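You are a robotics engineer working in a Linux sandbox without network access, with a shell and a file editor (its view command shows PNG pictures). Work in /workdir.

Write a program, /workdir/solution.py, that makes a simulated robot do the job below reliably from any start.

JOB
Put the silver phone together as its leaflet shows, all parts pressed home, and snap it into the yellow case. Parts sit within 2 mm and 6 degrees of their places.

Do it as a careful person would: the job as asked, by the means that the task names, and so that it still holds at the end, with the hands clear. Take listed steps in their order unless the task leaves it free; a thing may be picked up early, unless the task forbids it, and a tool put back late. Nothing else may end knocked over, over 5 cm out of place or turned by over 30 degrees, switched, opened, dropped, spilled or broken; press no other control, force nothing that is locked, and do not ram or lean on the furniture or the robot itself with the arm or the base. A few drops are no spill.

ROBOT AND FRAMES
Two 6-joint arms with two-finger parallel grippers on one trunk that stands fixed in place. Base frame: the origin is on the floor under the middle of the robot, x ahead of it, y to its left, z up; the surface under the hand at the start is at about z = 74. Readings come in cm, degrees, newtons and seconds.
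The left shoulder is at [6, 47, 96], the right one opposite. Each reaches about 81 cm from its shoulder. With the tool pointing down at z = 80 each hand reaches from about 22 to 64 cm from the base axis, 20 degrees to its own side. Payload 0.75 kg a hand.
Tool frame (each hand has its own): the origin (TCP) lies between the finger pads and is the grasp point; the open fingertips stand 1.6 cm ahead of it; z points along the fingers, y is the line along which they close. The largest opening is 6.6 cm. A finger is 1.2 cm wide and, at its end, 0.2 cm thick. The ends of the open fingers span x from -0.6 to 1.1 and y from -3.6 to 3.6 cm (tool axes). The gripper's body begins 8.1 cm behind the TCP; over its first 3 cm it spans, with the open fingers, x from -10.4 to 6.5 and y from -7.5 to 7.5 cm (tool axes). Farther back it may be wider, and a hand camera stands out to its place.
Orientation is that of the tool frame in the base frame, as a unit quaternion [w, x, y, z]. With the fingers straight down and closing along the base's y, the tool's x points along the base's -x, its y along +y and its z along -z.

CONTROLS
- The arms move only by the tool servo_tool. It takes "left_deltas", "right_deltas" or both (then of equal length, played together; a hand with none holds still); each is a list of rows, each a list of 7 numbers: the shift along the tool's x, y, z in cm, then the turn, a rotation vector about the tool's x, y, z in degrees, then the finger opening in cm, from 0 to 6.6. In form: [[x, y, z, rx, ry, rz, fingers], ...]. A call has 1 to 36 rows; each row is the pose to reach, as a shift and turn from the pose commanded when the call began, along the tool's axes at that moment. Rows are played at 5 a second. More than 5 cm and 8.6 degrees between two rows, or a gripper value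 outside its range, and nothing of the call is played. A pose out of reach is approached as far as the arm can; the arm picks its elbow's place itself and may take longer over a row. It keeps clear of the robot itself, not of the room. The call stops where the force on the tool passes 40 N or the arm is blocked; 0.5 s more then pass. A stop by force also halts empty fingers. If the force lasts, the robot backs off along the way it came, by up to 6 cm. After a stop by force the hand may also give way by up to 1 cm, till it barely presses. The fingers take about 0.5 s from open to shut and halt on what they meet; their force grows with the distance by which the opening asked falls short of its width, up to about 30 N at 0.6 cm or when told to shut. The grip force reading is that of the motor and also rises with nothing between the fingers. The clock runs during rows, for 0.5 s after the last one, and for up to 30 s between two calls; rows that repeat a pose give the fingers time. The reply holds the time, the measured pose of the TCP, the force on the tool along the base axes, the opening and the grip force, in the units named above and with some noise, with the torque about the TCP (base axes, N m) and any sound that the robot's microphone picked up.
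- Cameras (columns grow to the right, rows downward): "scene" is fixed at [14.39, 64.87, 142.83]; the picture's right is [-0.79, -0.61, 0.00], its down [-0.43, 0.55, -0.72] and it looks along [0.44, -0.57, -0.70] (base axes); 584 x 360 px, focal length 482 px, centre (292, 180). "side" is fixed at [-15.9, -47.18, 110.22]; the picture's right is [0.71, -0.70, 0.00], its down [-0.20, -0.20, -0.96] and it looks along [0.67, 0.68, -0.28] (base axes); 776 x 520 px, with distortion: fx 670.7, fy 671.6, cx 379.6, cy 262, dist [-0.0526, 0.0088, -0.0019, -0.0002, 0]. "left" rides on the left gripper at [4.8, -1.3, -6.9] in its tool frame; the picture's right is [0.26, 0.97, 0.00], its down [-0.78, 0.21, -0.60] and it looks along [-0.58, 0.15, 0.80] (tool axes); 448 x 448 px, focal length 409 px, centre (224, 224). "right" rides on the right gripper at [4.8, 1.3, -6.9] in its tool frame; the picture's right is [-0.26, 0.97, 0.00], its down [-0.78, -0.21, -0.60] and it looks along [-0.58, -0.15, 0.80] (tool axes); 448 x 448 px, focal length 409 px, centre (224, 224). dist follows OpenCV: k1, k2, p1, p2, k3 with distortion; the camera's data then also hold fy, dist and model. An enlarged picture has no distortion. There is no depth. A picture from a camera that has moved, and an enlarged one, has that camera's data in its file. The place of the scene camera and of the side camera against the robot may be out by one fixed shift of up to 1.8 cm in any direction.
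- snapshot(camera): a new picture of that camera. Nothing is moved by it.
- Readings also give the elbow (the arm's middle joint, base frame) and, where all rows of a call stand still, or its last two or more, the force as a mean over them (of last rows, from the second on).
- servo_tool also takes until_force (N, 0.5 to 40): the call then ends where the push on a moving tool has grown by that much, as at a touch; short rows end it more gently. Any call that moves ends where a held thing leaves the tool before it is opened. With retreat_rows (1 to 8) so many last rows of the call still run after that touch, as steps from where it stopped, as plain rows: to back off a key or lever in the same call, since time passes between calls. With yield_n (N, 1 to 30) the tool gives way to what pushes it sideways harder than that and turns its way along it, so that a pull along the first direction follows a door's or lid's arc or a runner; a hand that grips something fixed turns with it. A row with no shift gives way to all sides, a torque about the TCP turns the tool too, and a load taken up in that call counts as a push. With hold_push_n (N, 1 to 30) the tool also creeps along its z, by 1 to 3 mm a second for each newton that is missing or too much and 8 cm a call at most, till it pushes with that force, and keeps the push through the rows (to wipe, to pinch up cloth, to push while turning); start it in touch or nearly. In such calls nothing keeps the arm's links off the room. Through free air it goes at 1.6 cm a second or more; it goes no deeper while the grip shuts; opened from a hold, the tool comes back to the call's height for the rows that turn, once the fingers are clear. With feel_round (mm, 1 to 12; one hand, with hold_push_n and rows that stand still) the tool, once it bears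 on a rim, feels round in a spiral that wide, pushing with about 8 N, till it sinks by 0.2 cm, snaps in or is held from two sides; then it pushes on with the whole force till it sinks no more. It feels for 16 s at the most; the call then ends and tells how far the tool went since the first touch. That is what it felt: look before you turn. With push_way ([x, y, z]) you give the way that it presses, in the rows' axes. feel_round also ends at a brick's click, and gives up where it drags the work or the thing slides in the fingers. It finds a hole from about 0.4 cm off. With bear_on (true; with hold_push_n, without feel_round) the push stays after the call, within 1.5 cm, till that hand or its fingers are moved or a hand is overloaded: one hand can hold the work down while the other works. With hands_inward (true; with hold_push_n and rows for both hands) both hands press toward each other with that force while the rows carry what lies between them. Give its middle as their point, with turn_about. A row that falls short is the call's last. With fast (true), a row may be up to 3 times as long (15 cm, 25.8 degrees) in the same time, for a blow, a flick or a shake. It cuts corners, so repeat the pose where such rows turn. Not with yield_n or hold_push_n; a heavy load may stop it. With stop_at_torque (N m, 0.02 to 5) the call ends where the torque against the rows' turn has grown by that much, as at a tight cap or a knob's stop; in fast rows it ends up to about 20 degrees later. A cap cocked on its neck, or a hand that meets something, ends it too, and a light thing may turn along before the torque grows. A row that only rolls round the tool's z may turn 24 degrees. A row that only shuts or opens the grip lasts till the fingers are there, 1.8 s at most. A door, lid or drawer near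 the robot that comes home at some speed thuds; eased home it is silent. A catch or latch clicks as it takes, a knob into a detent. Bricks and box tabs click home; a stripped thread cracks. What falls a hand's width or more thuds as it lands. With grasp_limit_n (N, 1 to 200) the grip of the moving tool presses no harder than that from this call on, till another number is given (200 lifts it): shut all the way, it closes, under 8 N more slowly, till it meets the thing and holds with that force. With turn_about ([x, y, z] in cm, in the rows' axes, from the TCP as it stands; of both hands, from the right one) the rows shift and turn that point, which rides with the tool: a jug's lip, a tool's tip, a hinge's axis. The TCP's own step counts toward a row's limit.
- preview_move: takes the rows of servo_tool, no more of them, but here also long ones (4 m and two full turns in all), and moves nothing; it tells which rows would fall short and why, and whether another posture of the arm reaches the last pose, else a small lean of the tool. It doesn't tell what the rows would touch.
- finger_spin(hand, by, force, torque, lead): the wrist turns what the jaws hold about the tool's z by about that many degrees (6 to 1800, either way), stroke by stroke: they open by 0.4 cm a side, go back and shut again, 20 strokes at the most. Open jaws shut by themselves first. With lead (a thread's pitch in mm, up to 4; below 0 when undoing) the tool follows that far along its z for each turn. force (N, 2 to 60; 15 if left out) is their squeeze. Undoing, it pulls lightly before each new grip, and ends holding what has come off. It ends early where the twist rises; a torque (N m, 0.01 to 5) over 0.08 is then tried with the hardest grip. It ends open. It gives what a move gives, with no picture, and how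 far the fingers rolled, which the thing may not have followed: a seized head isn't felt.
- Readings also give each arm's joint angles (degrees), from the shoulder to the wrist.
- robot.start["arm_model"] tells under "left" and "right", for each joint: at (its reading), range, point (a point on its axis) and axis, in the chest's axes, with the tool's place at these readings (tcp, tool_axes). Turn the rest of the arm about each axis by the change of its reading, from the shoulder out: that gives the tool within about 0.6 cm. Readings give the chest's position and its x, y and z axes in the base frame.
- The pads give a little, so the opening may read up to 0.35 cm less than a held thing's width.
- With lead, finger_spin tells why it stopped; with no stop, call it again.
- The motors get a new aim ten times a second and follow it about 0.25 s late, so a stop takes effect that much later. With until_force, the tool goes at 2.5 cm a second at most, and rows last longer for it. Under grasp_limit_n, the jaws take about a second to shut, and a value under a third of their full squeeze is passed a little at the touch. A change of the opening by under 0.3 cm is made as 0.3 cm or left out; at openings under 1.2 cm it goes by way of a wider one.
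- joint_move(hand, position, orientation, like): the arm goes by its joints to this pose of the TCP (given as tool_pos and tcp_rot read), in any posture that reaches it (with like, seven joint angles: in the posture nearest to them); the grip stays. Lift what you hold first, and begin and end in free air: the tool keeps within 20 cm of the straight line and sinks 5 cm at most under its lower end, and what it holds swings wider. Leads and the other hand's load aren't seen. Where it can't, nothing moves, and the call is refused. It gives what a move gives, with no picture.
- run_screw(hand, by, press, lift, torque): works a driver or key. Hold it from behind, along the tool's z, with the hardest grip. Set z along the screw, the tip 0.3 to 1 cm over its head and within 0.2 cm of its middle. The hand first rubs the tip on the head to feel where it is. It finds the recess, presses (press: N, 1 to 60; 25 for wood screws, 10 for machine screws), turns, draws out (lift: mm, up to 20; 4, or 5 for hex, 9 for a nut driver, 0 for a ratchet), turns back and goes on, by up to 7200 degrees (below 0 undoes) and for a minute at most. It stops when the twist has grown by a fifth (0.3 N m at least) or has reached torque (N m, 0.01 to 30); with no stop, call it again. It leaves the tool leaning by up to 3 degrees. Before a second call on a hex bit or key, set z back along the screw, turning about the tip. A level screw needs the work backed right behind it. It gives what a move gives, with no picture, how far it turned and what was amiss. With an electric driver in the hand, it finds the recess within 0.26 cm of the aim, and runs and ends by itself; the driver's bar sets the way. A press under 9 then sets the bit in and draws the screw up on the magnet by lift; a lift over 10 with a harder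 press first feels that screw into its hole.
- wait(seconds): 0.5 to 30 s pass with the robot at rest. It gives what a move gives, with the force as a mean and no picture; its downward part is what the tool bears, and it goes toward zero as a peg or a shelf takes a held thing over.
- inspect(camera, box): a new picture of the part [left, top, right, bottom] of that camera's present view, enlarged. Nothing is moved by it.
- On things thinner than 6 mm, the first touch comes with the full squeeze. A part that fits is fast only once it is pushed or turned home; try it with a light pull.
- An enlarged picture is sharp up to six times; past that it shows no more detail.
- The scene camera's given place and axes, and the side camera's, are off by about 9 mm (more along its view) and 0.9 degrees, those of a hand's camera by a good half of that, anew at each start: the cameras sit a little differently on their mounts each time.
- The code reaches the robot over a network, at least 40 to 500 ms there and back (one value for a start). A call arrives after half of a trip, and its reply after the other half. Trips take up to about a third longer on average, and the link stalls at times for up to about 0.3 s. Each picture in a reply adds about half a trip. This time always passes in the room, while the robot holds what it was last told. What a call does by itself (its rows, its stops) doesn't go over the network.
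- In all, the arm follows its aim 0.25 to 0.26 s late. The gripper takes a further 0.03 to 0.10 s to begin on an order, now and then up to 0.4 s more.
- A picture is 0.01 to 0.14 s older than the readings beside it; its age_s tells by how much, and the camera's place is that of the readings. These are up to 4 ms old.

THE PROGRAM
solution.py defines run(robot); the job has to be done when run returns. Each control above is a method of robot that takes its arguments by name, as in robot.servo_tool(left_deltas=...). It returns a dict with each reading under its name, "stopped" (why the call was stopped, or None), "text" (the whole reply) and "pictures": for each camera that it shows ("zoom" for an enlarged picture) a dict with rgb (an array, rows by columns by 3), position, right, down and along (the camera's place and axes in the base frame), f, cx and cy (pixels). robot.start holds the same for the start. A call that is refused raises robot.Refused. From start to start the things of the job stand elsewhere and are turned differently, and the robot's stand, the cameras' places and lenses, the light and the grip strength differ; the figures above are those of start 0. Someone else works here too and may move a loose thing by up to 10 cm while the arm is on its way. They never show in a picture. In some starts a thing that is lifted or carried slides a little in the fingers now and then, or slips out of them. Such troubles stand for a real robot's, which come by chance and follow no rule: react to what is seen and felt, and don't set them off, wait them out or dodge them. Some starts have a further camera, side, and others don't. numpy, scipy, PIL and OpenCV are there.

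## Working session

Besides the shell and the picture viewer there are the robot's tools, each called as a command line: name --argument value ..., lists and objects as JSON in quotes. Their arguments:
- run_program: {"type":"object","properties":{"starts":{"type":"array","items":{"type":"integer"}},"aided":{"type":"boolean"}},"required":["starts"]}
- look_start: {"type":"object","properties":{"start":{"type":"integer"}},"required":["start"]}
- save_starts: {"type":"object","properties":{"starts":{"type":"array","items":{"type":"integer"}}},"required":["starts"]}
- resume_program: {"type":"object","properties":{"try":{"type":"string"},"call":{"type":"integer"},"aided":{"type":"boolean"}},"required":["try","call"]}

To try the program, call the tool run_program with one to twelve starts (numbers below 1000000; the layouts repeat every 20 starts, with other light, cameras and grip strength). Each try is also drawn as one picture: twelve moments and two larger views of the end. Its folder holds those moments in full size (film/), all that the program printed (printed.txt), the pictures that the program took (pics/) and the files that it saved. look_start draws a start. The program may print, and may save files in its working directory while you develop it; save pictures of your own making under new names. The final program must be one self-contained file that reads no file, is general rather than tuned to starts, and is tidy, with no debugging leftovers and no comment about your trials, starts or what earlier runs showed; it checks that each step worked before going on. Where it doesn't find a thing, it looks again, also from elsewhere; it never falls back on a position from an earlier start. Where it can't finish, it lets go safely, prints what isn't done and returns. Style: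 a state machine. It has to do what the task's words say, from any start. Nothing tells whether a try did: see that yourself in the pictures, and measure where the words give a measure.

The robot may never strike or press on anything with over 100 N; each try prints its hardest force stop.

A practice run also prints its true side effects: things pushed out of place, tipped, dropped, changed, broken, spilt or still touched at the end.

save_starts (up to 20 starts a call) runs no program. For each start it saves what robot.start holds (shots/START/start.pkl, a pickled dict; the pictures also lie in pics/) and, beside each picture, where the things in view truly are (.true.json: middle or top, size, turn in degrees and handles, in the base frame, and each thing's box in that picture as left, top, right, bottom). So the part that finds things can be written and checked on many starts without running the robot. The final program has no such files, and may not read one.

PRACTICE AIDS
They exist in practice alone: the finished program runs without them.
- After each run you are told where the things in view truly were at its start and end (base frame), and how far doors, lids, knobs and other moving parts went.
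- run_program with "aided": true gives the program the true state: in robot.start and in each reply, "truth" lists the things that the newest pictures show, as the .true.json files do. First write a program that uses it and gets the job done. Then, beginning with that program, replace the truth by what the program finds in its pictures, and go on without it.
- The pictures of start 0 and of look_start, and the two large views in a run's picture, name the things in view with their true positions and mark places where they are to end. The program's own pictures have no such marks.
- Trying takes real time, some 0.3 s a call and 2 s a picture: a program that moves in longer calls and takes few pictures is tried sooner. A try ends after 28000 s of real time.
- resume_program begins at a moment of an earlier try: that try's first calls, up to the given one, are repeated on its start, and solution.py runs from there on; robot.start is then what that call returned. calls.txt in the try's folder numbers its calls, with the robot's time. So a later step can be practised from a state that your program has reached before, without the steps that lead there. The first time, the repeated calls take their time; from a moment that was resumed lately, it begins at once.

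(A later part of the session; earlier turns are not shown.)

```bash
cd /workdir && wc -l src/*.py && cat src/k_job.py
```

```text
    74 src/a_geom.py
   275 src/b_vision.py
    61 src/c_fingers.py
   210 src/d_things.py
   255 src/e_arm.py
    61 src/f_map.py
    66 src/g_find.py
    67 src/h_chart.py
   379 src/i_bench.py
   242 src/j_plan.py
   431 src/k_job.py
  2121 total


# ---------------------------------------------------------------- the job, as a state machine

SETBACKS = 12       # that are borne in one step
PRESSINGS = 3       # before a thing that won't go home is taken out again
SLIDES = 3          # before a thing that lies askew in its seat is lifted out
STROKES = 3         # over a fallen part that can't be made out, before it is sought farther off
PUSHES = np.array([14, 21, 27])     # newtons with which a part is pressed, one after the other until it snaps in


class Job:
    """Each state is a method that does its share of the work and gives the next state."""

    def __init__(self, robot):
        self.robot, self.bench = robot, Bench(robot)
        self.planner = Planner(self.bench)
        self.steps = [*self.bench.parts, self.bench.frame]      # the things that have yet to go into their seats
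        self.plan, self.origin = None, None
        self.arm, self.helper = self.bench.arms[0], None        # the arm at work, and the other one while their hands meet
        self.setbacks, self.fumbles, self.pressings, self.slides, self.seat_brought = 0, 0, 0, 0, False
        self.flush = False      # whether the last push went all the way
        self.seat = None        # the present step's seat as last seen
        self.lie = None         # the thing's pose in the seat's axes, until it is touched
        self.missing, self.brushed = None, []       # the thing that is sought, and the spots that a finger has brushed over

    def run(self, state=None):
        state = state or self.survey
        while state:
            try:
                state = state()
            except (Trouble, self.robot.Refused) as trouble:
                print("Setback:", trouble)
                self.setbacks += 6 if isinstance(trouble, Gone) else 1
                state = self.back_off if self.setbacks < SETBACKS + 9 else None
        print("Not done: " + ", ".join(thing.name for thing in self.steps) if self.steps else "The phone is put together and in its case.")

    def survey(self):
        self.bench.survey()
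        return self.choose

    def choose(self):
        """Decides what is moved next: the thing whose turn it is, or one that is in its way or out of reach."""
        if not self.steps or self.setbacks >= SETBACKS:
            return self.finish
        bench, planner, thing = self.bench, self.planner, self.steps[0]
        for item in bench.loose:
            needed = item in (thing, thing.base)
            if item.lost and (needed or item.T is not None) or needed and item.half_seen and not bench.lying_on(item):
                self.missing = item
                return self.search
        troublesome = self.lie is None and len(self.brushed) < min(STROKES, self.setbacks // 2)
        if troublesome and thing.small and tilt_of(thing.T) > 8:
            self.missing, thing.lost = thing, True
            self.brushed.append(thing.T[:2, 3])
            return self.topple
        if self.lie is None and not thing.face_down and thing in bench.lying_on(thing.base):
            return self.check
        in_the_way = bench.lying_on(thing.base, thing) + bench.lying_on(thing)
        in_the_way += [thing.base for other in bench.lying(thing.base) if thing.base in bench.lying_on(other)]
        if in_the_way:
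            self.plan = planner.set_aside(in_the_way[0])
        elif thing.face_down:
            self.plan = planner.pick_up(thing)
        else:
            seat_free = self.lie is None and not self.seat_brought
            self.plan = (seat_free and thing is bench.parts[0] and planner.bring_seat(self.steps, False)
                         or planner.transfer(thing, 12, reach=STEADY + 1)
                         or seat_free and planner.bring_seat(self.steps, True)
                         or planner.transfer(thing, 35, reach=STEADY + 1)
                         or planner.transfer(thing, 35) or planner.bring_thing(thing))
        if self.plan is None:
            thing.lost, thing.base.lost, self.lie = True, True, None
            raise Trouble("there is no way to move the " + thing.name)
        self.arm = self.plan.arm
        return self.size_up if self.plan.site is None and thing.wide and self.lie is None else self.grasp

    def search(self):
        """Looks for the missing thing. A small one that has fallen and can't be made out may stand on edge."""
        bench, thing, pictures = self.bench, self.missing, []
        if thing.T is None or not thing.small or len(self.brushed) >= STROKES:
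            bench.seek(thing)
        elif not bench.look_for(thing, pictures=pictures):
            self.brushed.append(bench.strange_spot(pictures, thing.T[:2, 3], self.brushed) if pictures else thing.T[:2, 3])
            return self.topple
        return self.choose

    def topple(self):
        """Brushes over the spot where a part seems to stand on edge or to lean, so that it falls flat."""
        print("Brushing over the spot where it may stand:", self.missing.name)
        self.arm, start, end = self.planner.stroke(self.missing, self.brushed[-1], self.arm, 70 * len(self.brushed))
        self.bench.hover(self.arm, start, 2.5, 0)
        self.arm.glide(raised(start, 0.2), stride=0.8)
        self.arm.ease(start, 0.3, 0.1, turn=5, tries=5)
        self.arm.glide(end, stride=0.4)
        self.bench.rise(self.arm)
        return self.search

    def size_up(self):
        """Measures a seat that the thing will hide from the camera, with the hand as it will be held there."""
        thing, planned = self.plan.thing, self.plan.goal
        self.bench.hover(self.arm, planned @ self.plan.grasp.hand, 3, OPEN)
        self.seat = self.bench.measure(self.arm, thing.base, 2) @ thing.seat
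        return self.grasp if norm(between(planned, self.seat)[:2]) < 1 else self.choose

    def grasp(self):
        bench, arm, thing, grasp = self.bench, self.arm, self.plan.thing, self.plan.grasp
        lie, self.lie = self.lie if thing is self.steps[0] else None, None
        mark, offset = (thing, np.eye(4)) if lie is None or thing.wide else (thing.base, thing.seat @ lie)      # what the camera goes by
        planned, play = thing.T, (grasp.opening - grasp.width) / 2
        shunned = self.planner.shunned
        shunned.append(planned @ grasp.hand)        # until it has worked
        bench.hover(arm, planned @ grasp.hand, 3, max(grasp.opening, 4.5))
        T = bench.measure(arm, mark, 2) @ offset
        if norm(between(planned, T) * (1, 1, 2, 0.15, 0.15, 0.1)) > 1.2 or bench.lying_on(thing):
            self.setbacks += 0.5
            shunned.pop()
            return self.choose
        over = lambda height: raised(T @ grasp.hand, height)
        arm.glide(over(thing.size[2] + 0.7), grasp.opening, 1.2)
        T = bench.measure(arm, mark, 0.6, height=0.12 if mark.level else 0.25) @ offset
        if play > 0.3:
            arm.ease(over(thing.size[2] + 0.7), play / 2, 0.6, turn=2)
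            arm.glide(over(0.05), stride=0.5)
        else:
            arm.glide(over(grasp.bite + 0.4), stride=0.5)
            arm.ease(over(grasp.bite + 0.25), 0.05, 0.1)
        for _ in range(3):
            arm.ease(over(0), min(0.12, play / 2), 0.05, turn=2, tries=12)
            T = bench.follow(arm, mark, T @ inv(offset)) @ offset
            miss = arm.hand[:3, 3] - over(0)[:3, 3]
            beside = norm(miss[:2]) < 0.2 and -0.1 < miss[2] < 0.065
            if beside or miss[2] > 0.25:
                break
        shunned[-1] = over(0)
        if not beside:
            raise Trouble("the fingers can't get beside the " + thing.name)
        arm.load, arm.held = thing, pose((0, between(over(0), arm.hand)[1], 0)) @ inv(arm.hand) @ T
        self.origin, self.fumbles = T, 0
        if self.plan.shove is not None:
            self.seat = T @ inv(lie)
            return self.slide
        arm.clasp(grasp, thing.squeeze)
        if not self.holding():
            raise Trouble("the fingers missed the " + thing.name)
        self.peel()
        covered = max(0, TRUNK_EDGE[0] - carry(T, thing.corners())[:, 0].min())
        if covered:
            arm.glide(pose((covered, 0, 0)) @ over(0.3), stride=0.8)
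        arm.glide(pose((covered, 0, 0)) @ over(1.5), stride=0.8)
        bench.rise(arm)
        self.look_at_load(0.25)
        shunned.pop()
        return self.lower

    def slide(self):
        """Slides the thing into its seat: lightly pinched, or squeezed against the frame if it clings to that."""
        arm, self.slides, self.pressings = self.arm, self.slides + 1, 0
        if self.plan.thing.snaps:
            arm.jaws(0, grasp_limit_n=4)
            arm.ease(self.seat @ self.plan.shove @ inv(arm.held), 0.04, 0.06, arm.held[:3, 3], tries=10)
        else:
            arm.jaws(self.plan.grasp.width - 0.9, grasp_limit_n=30)
            arm.jaws(self.plan.grasp.opening)
        self.let_go(raised(self.seat, 0.08))
        return self.check

    def peel(self):
        """Frees a held part that may cling to the frame. It is tipped up, and the table holds back the frame's far side."""
        arm, hand, frame = self.arm, self.arm.hand, self.bench.frame
        if arm.load.snaps or np.any(np.abs((inv(frame.T) @ hand @ arm.held)[:3, 3]) > frame.size * (0.5, 0.5, 1.5)):
            return
        way = hand[:3, 1] * (1, 1, 0) * np.sign(hand[:3, 1] @ (frame.T - hand)[:3, 3])
        pivot = hand[:3, 3] + way * arm.opening / 2
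        arm.jaws(0, grasp_limit_n=30)
        for most in (30, 42):
            turns = [(rot(np.cross((0, 0, 1), way) * angle), angle / 100) for angle in np.linspace(0, most, 4)[1:]]
            path = [raised(pose(pivot - turn @ pivot, turn) @ hand, lift) for turn, lift in turns]
            path = [tipped for tipped in path if self.planner.strain(arm, tipped) < math.inf
                    and all(arm.angles_for(raised(tipped, z)) is not None for z in (0, 0.8))]
            for stage in [*path, raised([hand, *path][-1], 0.8), raised(hand, 1.5)]:
                arm.glide(stage, stride=0.5)
            if self.bench.still_lies(arm, frame):
                return
            arm.glide(raised(hand, 0.15), stride=0.5)
        self.let_go(arm.hand @ arm.held)
        raise Lost(frame)

    def holding(self):
        return self.arm.load is not None and self.arm.holds(self.plan.grasp.width)

    def look_at_load(self, half, picture=None):
        """Measures how the thing sits between the fingers, for it may have slid."""
        arm, thing = self.arm, self.arm.load
        if not self.holding():
            raise Trouble("the " + thing.name + " has slipped out")
        picture = picture or arm.look(carry(arm.hand @ arm.held, thing.corners(0.5)))
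        spread = (half, half, half / 2, 3, 3, 3)
        found = refine(picture, thing.shape, inv(arm.mount) @ arm.held, spread, half)
        if found.score < 0.8:
            plane, spread = camera_of(picture) @ inv(arm.mount) @ arm.held, (0.3, 0.3, 0.3, 9, 9, 3)
            fits = hunt(picture, thing, plane, 1.2, 4, (-0.3, 0, 0.2), spread)
            if max(fit_.score for fit_ in [found, *fits]) < 0.65:      # it may have swung round between the fingertips
                swings = [pose(turn=rot([0, side * angle, 0])) for angle in range(6, 45, 6) for side in (1, -1)]
                fits += [refine(picture, thing.shape, inv(arm.mount) @ swing @ arm.held, spread, 0.4) for swing in swings]
            found = max([found, *fits], key=lambda f: f.merit)
        if found.score < 0.55:
            raise Trouble("the " + thing.name + " can't be made out between the fingers")
        arm.held = arm.mount @ found.T

    def lower(self):
        """Brings the thing just over its seat or site, and lets it go there."""
        bench, arm, plan, thing = self.bench, self.arm, self.plan, self.plan.thing
        seating = plan.site is None
        if seating and thing.face_down:
            return self.offer
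        if seating and thing.base.lost:
            bench.seek(thing.base)
        goal = plan.goal
        over = lambda height: raised(goal, height) @ inv(arm.held)
        if seating:
            goal = self.seat = self.peek_at_seat(over(0))
        bench.hover(arm, over(0))
        self.look_at_load(0.15)
        if self.planner.strain(arm, over(0)) == math.inf and self.planner.strain(arm, goal @ plan.grasp.hand) < math.inf:
            return self.put_back
        height = self.planner.release_height(thing, over(0), plan.grasp.width, thing.drop if seating else 0.0) + 0.06
        arm.glide(over(height + 1.0), stride=1.2)
        arm.glide(over(height + 0.1), stride=0.5)
        across, turn = (0.055 if thing.snaps else 0.04, np.clip(2.5 / thing.size.max(), 0.25, 1.2)) if seating else (0.5, 5)
        for _ in range(6):
            if seating:
                picture = arm.look(carry(goal, thing.corners(1.5)))
                self.look_at_load(0.1, picture)
                if not thing.wide:
                    goal = bench.follow(arm, thing.base, goal @ inv(thing.seat), picture) @ thing.seat
            if arm.ease(over(height), across, 0.08, arm.held[:3, 3], turn, 10) < (0.13 if seating else 1):
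                break
            if arm.hand[2, 3] > over(height + 0.15)[2, 3]:
                raise Trouble("something is in the way of the " + thing.name)
        else:
            raise Trouble("the " + thing.name + " won't come to rest over its seat")
        self.let_go(raised(goal, 0.15 * seating), not seating)
        self.pressings = self.slides = 0
        if seating:
            return self.check
        bench.rise(arm)
        arm.jaws(OPEN)
        self.seat_brought = thing is self.steps[0].base
        bench.measure(arm, thing, 1.5)
        return self.choose

    def offer(self):
        """Holds a thing that lay face down out to the other hand."""
        giver = self.arm
        taker = next(arm for arm in self.bench.arms if arm is not giver)
        self.bench.park(taker)
        giving, taking = self.planner.meeting(giver, taker)
        giver.glide(raised(giver.hand, giving[2, 3] + 6 - giver.hand[2, 3]), stride=3)
        giver.glide(raised(backed(giving, 8), 6), stride=3)
        giver.glide(giving, stride=2)
        self.helper, taker.parked = taker, False
        taker.glide(raised(backed(taking, 8), 6), OPEN)
        taker.glide(backed(taking, 3.5), stride=2)
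        return self.take_over

    def take_over(self):
        """The other hand takes the thing from its face's side."""
        giver, taker, thing = self.arm, self.helper, self.plan.thing
        face = copy.copy(thing)
        face.turn_over()
        T = self.sight_face(face, giver.hand @ giver.held @ pose((0, 0, thing.size[2]), rot([180, 0, 0])), 1.5, 180)
        grasp = min(face.grasps, key=lambda way: way.cost + norm(between(taker.hand, T @ way.hand)[3:]) / 10)
        site = self.planner.resting_place(face, taker, grasp)
        for gap in (1.2, 0.6, 0, 0):
            taker.glide(backed(T @ grasp.hand, gap + 0.1), grasp.opening, 0.6)
            if taker.ease(backed(T @ grasp.hand, gap), 0.08 + gap / 10, 0.08 + gap / 10, turn=3) == math.inf:
                raise Trouble("the fingers can't get beside the " + thing.name)
            T = self.sight_face(face, T, 0.2 + gap / 3, 3)
        taker.clasp(grasp, thing.squeeze)
        if not taker.holds(grasp.width):
            raise Trouble("the fingers missed the " + thing.name)
        thing.turn_over()
        giver.load, taker.load, taker.held = None, thing, inv(taker.hand) @ T
        self.arm, self.helper, self.plan, self.origin = taker, giver, Plan(thing, taker, grasp, 0), site
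        self.part_hands()
        self.look_at_load(0.25)
        return self.lower if self.planner.serves(taker, self.plan.goal @ grasp.hand) else self.put_back

    def sight_face(self, face, T, half, swing):
        picture = self.helper.look(carry(T, face.corners(half)))
        fits = hunt(picture, face, T, half, swing, (-half / 2, 0, half / 2), (half, half, half, 4, 4, 4))
        if not fits or fits[0].score < 0.55:
            raise Trouble("the face of the " + face.name + " can't be made out")
        return camera_of(picture) @ fits[0].T

    def part_hands(self):
        """The helper lets go and draws back, and the arm at work turns its hand down again."""
        arm, helper, self.helper = self.arm, self.helper, None
        helper.jaws(helper.opening + 1.2)
        helper.glide(backed(helper.hand, 2), stride=1)
        helper.glide(raised(backed(helper.hand, 6), 6), OPEN)
        self.bench.park(helper)
        arm.glide(raised(backed(arm.hand, 8), 6), stride=3)
        arm.glide(flat(*arm.hand[:3, 3], 0) @ DOWN, stride=3)

    def peek_at_seat(self, hand):
        """Looks past the load at its seat. Under a wide one, the earlier and fuller view counts if the seat hasn't moved."""
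        bench, arm, thing = self.bench, self.arm, self.plan.thing
        bench.travel(arm, bench.vantage(arm, bench.above(hand), thing.base))
        seat = bench.measure(arm, thing.base, 2, arm.look(), height=0.14) @ thing.seat
        return self.seat if thing.wide and norm(between(self.seat, seat) * (1, 1, 0, 0, 0, 0.15)) < 0.3 else seat

    def let_go(self, T, level=False):
        arm, thing = self.arm, self.arm.load
        arm.jaws(max(arm.opening + LET_GO, 1.2))
        arm.load, self.flush = None, False
        self.bench.map.place(thing, T, FLAT if level else ADRIFT)
        thing.level = level
        arm.glide(raised(arm.hand, 1.5), stride=0.8)

    def check(self):
        """Looks how the thing lies in or by its seat: from two sides, unless it has snapped in."""
        bench, thing = self.bench, self.steps[0]
        self.arm, hand = self.planner.poke(thing.T @ pose((0, 0, thing.size[2])), self.arm)
        bench.hover(self.arm, hand, 2.5, OPEN)
        self.seat, found = bench.measure_in_seat(self.arm, thing)
        self.lie = found.T
        if self.snapped() and norm(self.lie[:2, 3]) < 0.6:
            return self.next_step
        if not thing.wide:
            bench.hover(self.arm, self.planner.other_side(self.arm, hand), 2.5)
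            self.seat, second = bench.measure_in_seat(self.arm, thing)
            self.lie = fuse(found, second)
        home = self.lies_within(0.15, 4, 0.6) and self.flush if thing.wide else self.lies_within(0.15, 5, 0.05) and self.pressings
        if home and not (thing.snaps and self.pressings < PRESSINGS):
            if thing.snaps:
                print("No snap was heard, but it sits flush:", thing.name)
            return self.next_step
        if self.pressings < PRESSINGS and (home or self.lies_within(*thing.slack * (1 + 0.18 * self.slides), 0.6)):
            return self.press
        return self.set_right

    def snapped(self):
        return sum(arm.snaps for arm in self.bench.arms) > 0

    def lies_within(self, offset, turn, height):
        lie = self.lie
        return np.abs(lie[:2, 3]).max() < offset and abs(yaw_of(lie)) < turn and lie[2, 3] < height and tilt_of(lie) < 18

    def set_right(self):
        """A thing with one edge in its seat is to be slid home. Any other is lifted out and laid in anew."""
        thing, lie = self.steps[0], self.lie
        print("Not yet in its seat:", thing.name)
        self.setbacks += 0.5
        if self.slides < SLIDES and self.lies_within(0.5, 10, 0.28):
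            level = flat(*lie[:3, 3], yaw_of(lie))
            thing.T = thing.base.T @ thing.seat @ level
            self.plan = self.planner.slide(thing, lie) if thing.snaps else self.planner.squeeze(thing, lie)
            if self.plan:
                self.arm, self.lie = self.plan.arm, level
                return self.grasp
        thing.T = thing.base.T @ thing.seat @ lie
        return self.choose

    def press(self):
        """Presses the thing home, harder and harder if it is one that snaps in."""
        thing = self.steps[0]
        forces = (PUSHES if thing.snaps else PUSHES[self.pressings:][:1]) + self.pressings
        self.pressings, self.flush, self.lie = self.pressings + 1, True, None
        for along in (0, -4, 4) if thing.wide and self.pressings > 1 else (0,):
            arm, hand = self.planner.poke(self.seat @ pose((along, 0, thing.size[2])), self.arm)
            self.arm = arm
            self.bench.hover(arm, hand, 2.5, 0)
            arm.glide(raised(hand, 1.3), stride=1.2)
            arm.glide(raised(hand, 0.45), stride=0.5)
            arm.ease(raised(hand, 0.35), 0.1, 0.25, turn=5)
            self.flush &= arm.bear_down(hand, forces) < hand[2, 3] + 0.11
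            arm.glide(raised(hand, 2), stride=1)
            if self.snapped():
                break
        thing.T = raised(thing.base.T @ thing.seat, 0.03)
        return self.check

    def next_step(self):
        thing = self.steps.pop(0)
        thing.base.take_in(thing)
        self.bench.loose.remove(thing)
        self.setbacks, self.pressings, self.seat_brought, self.lie = 0, 0, False, None
        self.brushed, self.planner.shunned = [], []
        for arm in self.bench.arms:
            arm.snaps = 0
        print("Pressed home:", thing.name)
        return self.choose

    def back_off(self):
        """After a setback: gets the hand clear, and goes on with what it still holds or starts the move anew."""
        arm, thing, self.lie = self.arm, self.arm.load, None
        if self.bench.area is None:
            return self.survey
        if self.helper is not None:
            self.part_hands()
        if thing is not None and self.holding():
            self.peel()
            self.bench.rise(arm)
            self.fumbles += 1
            return self.lower if self.fumbles < 3 and self.setbacks < SETBACKS else self.put_back
        if thing is not None:
            thing.T, thing.lost, arm.load, self.flush = arm.hand @ arm.held, True, None, False
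            arm.jaws(arm.opening + 0.6)
        self.bench.rise(arm)
        return self.choose

    def put_back(self):
        """Sets the thing down where it was taken. If it has swung round in the fingers, that turns it back."""
        arm, thing, hand = self.arm, self.arm.load, self.origin @ self.plan.grasp.hand
        self.setbacks += 0.5
        arm.glide(raised(arm.hand, 0.2 * thing.size.max()), stride=2)
        arm.glide(raised(hand, arm.hand[2, 3] - hand[2, 3]), stride=3)
        arm.glide(raised(hand, 0.2), stride=0.5)
        self.let_go(self.origin)
        thing.lost = True
        return self.choose

    def finish(self):
        for arm in self.bench.arms:
            self.bench.park(arm)


def run(robot):
    Job(robot).run()
```

```bash
cd /workdir && cat src/j_plan.py && cat build.sh rs.sh
```

```text
# ---------------------------------------------------------------- which hand takes a thing, how, and where to

UTMOST = 59.5       # the wrist's greatest distance from the shoulder in fetching a thing
REACH = 58.0        # and in putting it down
STEADY = 54.0       # the distance up to which the arm is steady enough for fine work
SPARE = 7           # degrees that a plan leaves to the joints
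BODY = np.array([(x, y, -9.7) for x in (-10.8, 6.6) for y in (-7.5, 7.5)])      # corners of the gripper's body
FINGER = np.array([(x, y, -h) for h in (0, 0.08, 0.16, 0.25, 0.4, 0.6, 0.85, 1.2, 1.7, 2.4)
                   for x in np.linspace(-TIP_HALF + FAR_EDGE[0] * h, TIP_HALF + OUTER_EDGE[0] * h, 9 if h == 0 else 5)
                   for y in (0, TIP_THICK + OUTER_EDGE[1] * h)])
MEETING = TABLE + 12.5      # the height at which one hand passes a thing to the other
LET_GO = 0.35       # by how much the jaws open to let a thing go


@dataclass
class Plan:
    thing: Thing
    arm: Arm
    grasp: Grasp
    cost: float
    site: np.ndarray = None     # where the thing is to be put down, unless that is its seat
    shove: np.ndarray = None    # for a thing that is slid rather than lifted: the pose to aim at, in its seat's axes

    @property
    def goal(self):
        return self.thing.base.T @ self.thing.seat if self.site is None else self.site


class Planner:
    def __init__(self, bench):
        self.bench = bench
        self.shunned = []       # poses in which a hand has failed to take a thing

    def clearance(self, hand, width, opening, thing, margin, brush=0.0):
        """How high the fingers stay, as they close, over whatever lies within the margin of them, this thing apart.

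        Their slanting backs may push things aside by 'brush' cm."""
        tips = [FINGER[FINGER[:, 2] == 0] + (0, y, 0) for y in np.arange(width / 2, opening / 2, 0.25)]
        finger = np.vstack([*tips, FINGER + (0, opening / 2, 0)])
        margins = np.tile(np.interp(-finger[:, 2], (0, 0.25), (margin, margin - brush)), 2)[:, None, None]
        points = carry(hand, np.r_[finger, finger * (1, -1, 1)])
        least = points[:, 2].min() - TABLE
        for other in self.bench.lying(thing):
            beneath = other in self.bench.risers and not thing.lost and norm(other.T[:2, 3] - thing.T[:2, 3]) < 0.5
            if not beneath and norm(other.T[:2, 3] - hand[:2, 3]) < norm(other.size) / 2 + opening / 2 + 3:
                inside, solids = carry(inv(other.T), points)[:, None], np.array(other.solids)
                over = (np.maximum(solids[:, 0] - inside, inside - solids[:, 1]) < margins)[..., :2].all(2)
                least = min(least, np.where(over, inside[..., 2] - solids[:, 1, 2], np.inf).min())
        return least

    def release_height(self, thing, hand, width, least):
        """The least height over this pose at which the fingers can open without touching anything."""
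        return float(np.clip(0.03 - self.clearance(hand, width, width + LET_GO - 0.05, thing, 0.04), least, least + 1.5))

    def strain(self, arm, hand):
        """What speaks against this pose: a stretched arm, or a gripper that hangs low or comes near to something."""
        body = carry(hand, BODY)
        if arm.stretch(hand) > UTMOST or body[:, 2].min() < TABLE + 2.5 or off_trunk(hand @ inv(TIP)) < 0:
            return math.inf
        low, stretch = max(0, TABLE + 4.5 - body[:, 2].min()), arm.stretch(hand)
        return self.bench.chart.crowding(hand) + 3 * low + 0.05 * max(0, stretch - STEADY + 2) ** 2 + 2 * max(0, stretch - REACH)

    @staticmethod
    def reaches(arm, hand):
        return all(arm.angles_for(raised(hand, z), SPARE) is not None for z in (0, 4))

    def transfer(self, thing, lean, site=None, reach=REACH, ways=None):
        """The best way to take the thing to this site, or to its seat, leaning and reaching there no more than that."""
        best = Plan(thing, None, None, math.inf, site)
        goal = best.goal
        options = [(grasp.cost + self.strain(arm, thing.T @ grasp.hand) + self.strain(arm, goal @ grasp.hand), arm, grasp)
                   for arm in self.bench.arms for grasp in ways or thing.grasps
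                   if abs(grasp.lean) <= lean and arm.stretch(goal @ grasp.hand) <= reach]
        for cost, arm, grasp in sorted(options, key=lambda option: option[0]):
            if cost >= best.cost:
                break
            lift = max(0, 0.04 - self.clearance(thing.T @ grasp.hand, grasp.width, grasp.opening, thing, 0.06, 0.12))
            if lift > grasp.bite - 0.03:
                continue
            grasp = replace(grasp, hand=raised(grasp.hand, lift), bite=grasp.bite - lift)
            take, put = thing.T @ grasp.hand, goal @ grasp.hand
            cost += np.interp(grasp.bite, (0.03, 0.12, 0.18, 0.23, 0.28, 0.4), (16, 8, 4, 1.5, 0.3, 0))
            cost += 3 * np.clip(-0.1 - self.clearance(take, grasp.width, grasp.opening, thing, 0.25), 0, 0.3)
            cost += 2 * sum(norm(between(take, old) * (1, 1, 3, 0.1, 0.1, 0.1)) < 0.7 for old in self.shunned)
            if cost < best.cost and self.reaches(arm, take) and self.reaches(arm, put):
                if site is None:
                    cost += 5 * (self.release_height(thing, put, grasp.width, thing.drop) - thing.drop)
                best = min(best, Plan(thing, arm, grasp, cost, site), key=lambda plan: plan.cost)
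        return best if best.arm else None

    def pick_up(self, thing):
        """A plan that only takes hold of the thing."""
        plan = self.transfer(thing, 12, thing.T) or self.transfer(thing, 35, thing.T, UTMOST)
        return plan and replace(plan, site=None)

    def slide(self, thing, lie):
        """A plan that slides a thing with one edge on a rib downhill, against the far wall of its seat, where it drops in."""
        axis = np.argmax(np.abs(lie[:2, 3]))
        plan = self.transfer(thing, 35, ways=[replace(grasp, cost=grasp.cost + 3 * abs(grasp.hand[axis, 1])) for grasp in thing.grasps])
        return plan and replace(plan, shove=pose((*0.06 * np.clip(lie[:2, 2] * thing.size[:2] / (RIB - FLOOR), -1, 1), lie[2, 3])))

    def squeeze(self, thing, lie):
        """A plan that does the same for a part that clings to the frame: one finger takes that edge, the other the frame's far side."""
        axis = np.argmax(np.abs(lie[:2, 3]))
        side = np.sign(lie[axis, 3])
        span = (thing.base.size[axis] + thing.size[axis]) / 2 + side * (thing.seat @ lie)[axis, 3] + 0.15
        edge = replace(thing.outlines[0], z=thing.outlines[0].z + RIB - FLOOR - lie[2, 3])
        ways = [grasp for grasp in grasps(edge, (0, 180) if axis else (90, 270), 0.25, (0, -0.3, 0.3), span, rooms=(0.4, 0.16))
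                if span < OPEN - 0.4 and grasp.hand[axis, 3] * side < 0]
        plan = ways and self.transfer(thing, 35, ways=ways)
        return plan and replace(plan, shove=np.eye(4))

    def sites(self, thing, arms):
        """Free places within these arms' reach where the thing could be put down, each with a cost for being cramped."""
        taken = cells_in(*[other.footprint() for other in self.bench.lying(thing)])
        free = reshaped(self.bench.chart.bare, cv2.MORPH_CLOSE, CELL) & ~taken
        room = CELL * cv2.distanceTransform(np.pad(free, 1).astype(np.uint8), cv2.DIST_L2, 5)[1:-1, 1:-1]
        spots = GRID[::3, ::3][room[::3, ::3] > thing.size[:2].min() / 2]
        spots = spots[[self.span(arms, pose((*spot, TABLE))) < REACH + 4 for spot in spots]]
        points = np.stack(np.meshgrid(*[np.linspace(-s / 2, s / 2, int(s) + 2) for s in thing.size[:2]]), -1).reshape(-1, 2)
        for yaw in yaw_of(thing.T) + np.arange(0, 360, 20):
            gaps = at_spots(room, spots[:, None] + points @ rot([0, 0, yaw])[:2, :2].T).min(1)
            for spot, gap in zip(spots[gaps > 0.9], gaps[gaps > 0.9]):
                yield 0.6 * max(0, 2 - gap), flat(*spot, TABLE, yaw)

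    def shift(self, thing, drawback, sequel=lambda site: 0):
        """A plan that takes the thing to the free place with the least drawback, and with the cheapest sequel."""
        ranked = [(cost + drawback(site) + 0.02 * norm(site[:2, 3] - thing.T[:2, 3]) + 0.004 * abs(yaw_of(site @ inv(thing.T))), site)
                  for cost, site in self.sites(thing, self.takers(thing, 35))]
        ranked.sort(key=lambda entry: entry[0])
        plans = []
        for cost, site in ranked[:12] + ranked[12:200:8] + ranked[200:1000:40] + ranked[1000::200]:
            plan = self.transfer(thing, 35, site)
            cost += plan.cost + sequel(site) if plan else math.inf
            if cost < math.inf:
                plans.append((cost, plan))
                if len(plans) == 8:
                    break
        return min(plans, key=lambda entry: entry[0])[1] if plans else None

    def takers(self, thing, lean):
        """The arms that can reach the thing."""
        return [arm for arm in self.bench.arms
                if any(abs(grasp.lean) <= lean and self.strain(arm, thing.T @ grasp.hand) < math.inf for grasp in thing.grasps)]

    @staticmethod
    def span(arms, T):
        """How far the nearest of these arms has to stretch to work upright at this place."""
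        return min((norm(T[:3, 3] + (0, 0, 21.6) - arm.shoulder) for arm in arms), default=math.inf)

    def awkward(self, arms, T):
        """How ill this place suits these arms: it may be far from them, or too near the trunk."""
        return float(np.interp(self.span(arms, T), (48, 52, STEADY, REACH, 66), (0, 0.3, 1, 2.5, 5)) + max(0, 28.5 - T[0, 3]))

    def set_aside(self, thing):
        frame = self.bench.frame.T
        arms = [arm for arm in self.bench.arms if self.span([arm], frame) < REACH] or self.bench.arms
        return self.shift(thing, lambda site: self.awkward(arms, site) - 0.1 * min(15, norm(site[:2, 3] - frame[:2, 3])))

    def bring_seat(self, steps, urgent):
        """A plan that brings the seats of these steps to the arms that can take their things, the first above all if that is urgent."""
        thing = steps[0]
        needs = [(self.takers(part, 35 if part is thing else 24) or self.bench.arms, part.seat, 3 if urgent and part is thing else 0.5)
                 for part in steps if part.base is thing.base and not part.lost]

        def drawback(site):
            return sum(weight * self.awkward(arms, site @ seat) for arms, seat, weight in needs)

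        def sequel(site):
            plan = self.transfer(thing, 35, site @ thing.seat)
            return plan.cost if plan else math.inf

        plan = self.shift(thing.base, drawback, sequel)
        return plan if plan and drawback(plan.site) < drawback(thing.base.T) - 1.2 else None

    def bring_thing(self, thing):
        """A plan that takes the thing to where an arm that works at its seat can reach it."""
        seat = thing.base.T @ thing.seat
        nearest = min(self.bench.arms, key=lambda arm: self.span([arm], seat))
        return self.shift(thing, lambda site: self.awkward([nearest], site))

    def meeting(self, giver, taker):
        """Poses in which the hands face each other with their jaws crossed, and the giver's load between them."""
        facing = rot([-math.copysign(90, giver.shoulder[1] - taker.shoulder[1]), 0, 0])
        for x, swing, roll, cross in itertools.product((38, 35, 42, 46), (0, 20, -20), range(0, 360, 90), (90, -90)):
            T = flat(x, 0, MEETING, swing) @ pose(turn=facing) @ flat(0, 0, 0, roll)
            giving = T @ inv(giver.held)
            taking = T @ flat(0, 0, 0, yaw_of(giver.held @ DOWN) + cross)
            if all(arm.angles_for(pose_, 5) is not None and self.strain(arm, pose_) < 1 for arm, hand in ((giver, giving), (taker, taking))
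                   for pose_ in (hand, raised(backed(hand, 8), 6))):
                return giving, taking
        raise Trouble("the hands can't meet")

    def serves(self, arm, hand):
        return self.strain(arm, hand) < 2 and self.reaches(arm, hand)

    def resting_place(self, thing, arm, grasp):
        """A free place near its seat where this arm can set down a thing that it holds so."""
        drawback = lambda site: self.awkward([arm], site) + 0.05 * norm(site[:2, 3] - thing.base.T[:2, 3])
        for _, site in sorted(self.sites(thing, [arm]), key=lambda entry: entry[0] + drawback(entry[1])):
            if self.serves(arm, site @ grasp.hand):
                return raised(site, 0.15)
        raise Trouble("there is no room for the " + thing.name)

    def poke(self, T, arm):
        """The hand, and its pose, that best presses at this place."""
        options = []
        for other, turn, lean in itertools.product(self.bench.arms, (0, 90, 180, 270), LEANS):
            tilt = pose((0, 0, TIP_HALF * abs(math.sin(math.radians(lean)))), rot([0, lean, 0]))
            hand = flat(*T[:3, 3], yaw_of(T) + turn) @ tilt @ DOWN
            effort = 0.004 * norm(between(other.hand, hand)[3:]) + 0.5 * (other is not arm)
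            options.append((self.strain(other, hand) + 0.1 * abs(lean) + effort, other, hand))
        for cost, other, hand in sorted(options, key=lambda option: option[0]):
            if cost < math.inf and self.reaches(other, hand):
                return other, hand
        raise Trouble("no hand can press there")

    def stroke(self, thing, spot, arm, turn):
        """The hand that best brushes over a thing at this spot, clear of the others, and its poses at both ends.

        It goes the way of 'turn' if that is as good as any, and not toward the table's edge."""
        arm, hand = self.poke(pose((*spot, TABLE)), arm)
        options = []
        for aside in range(-150, 181, 30):
            way = rot([0, 0, turn + aside])[:, 0]
            path = [pose(way * along) @ hand for along in (-2.4, -1.8, -1.2, -0.6, 0, 0.6, 1.2)]
            grounds = [-self.clearance(place, 0, 0.3, thing, 0.25) for place in path]
            height = max(max(grounds) + 0.3, 0.65 - self.clearance(hand, 0, 0.05, thing, -0.1))
            ends = [raised(place, height) for place in (path[0], path[-1])]
            brink = not at_spots(self.bench.chart.low, spot + np.outer((3, 5), way[:2])).all()
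            if all(self.serves(arm, end) for end in ends):
                options.append((height + brink + abs(aside) / 300, ends))
        if not options:
            raise Trouble("no hand can brush over the " + thing.name)
        return arm, *min(options, key=lambda option: option[0])[1]

    def other_side(self, arm, hand):
        """This pose, turned about the fingers as far as the arm allows."""
        turned = [hand @ flat(0, 0, 0, side * turn) for turn in (150, 120, 90, 60, 30) for side in (1, -1)]
        return next((view for view in turned if self.strain(arm, view) < 0.8 and self.reaches(arm, view)), hand)
#!/bin/bash
cd /workdir && cat src/*.py > solution.py && python3 -c "import ast;ast.parse(open('solution.py').read())" && wc solution.py
#!/bin/bash
# usage: rs.sh key=value ...   (run=, call=, until=, state=, setbacks=, clock=)
python3 - "$@" <<'P'
import sys,json
d={}
for a in sys.argv[1:]:
    k,v=a.split('=',1); d[k]=int(v) if v.isdigit() else v
json.dump(d,open('/workdir/cfg.json','w')); print(d)
P
cat > /workdir/solution.py <<'P'
import sys; sys.path.insert(0,'/workdir')
import tr
def run(robot): tr.go(robot)
P
```

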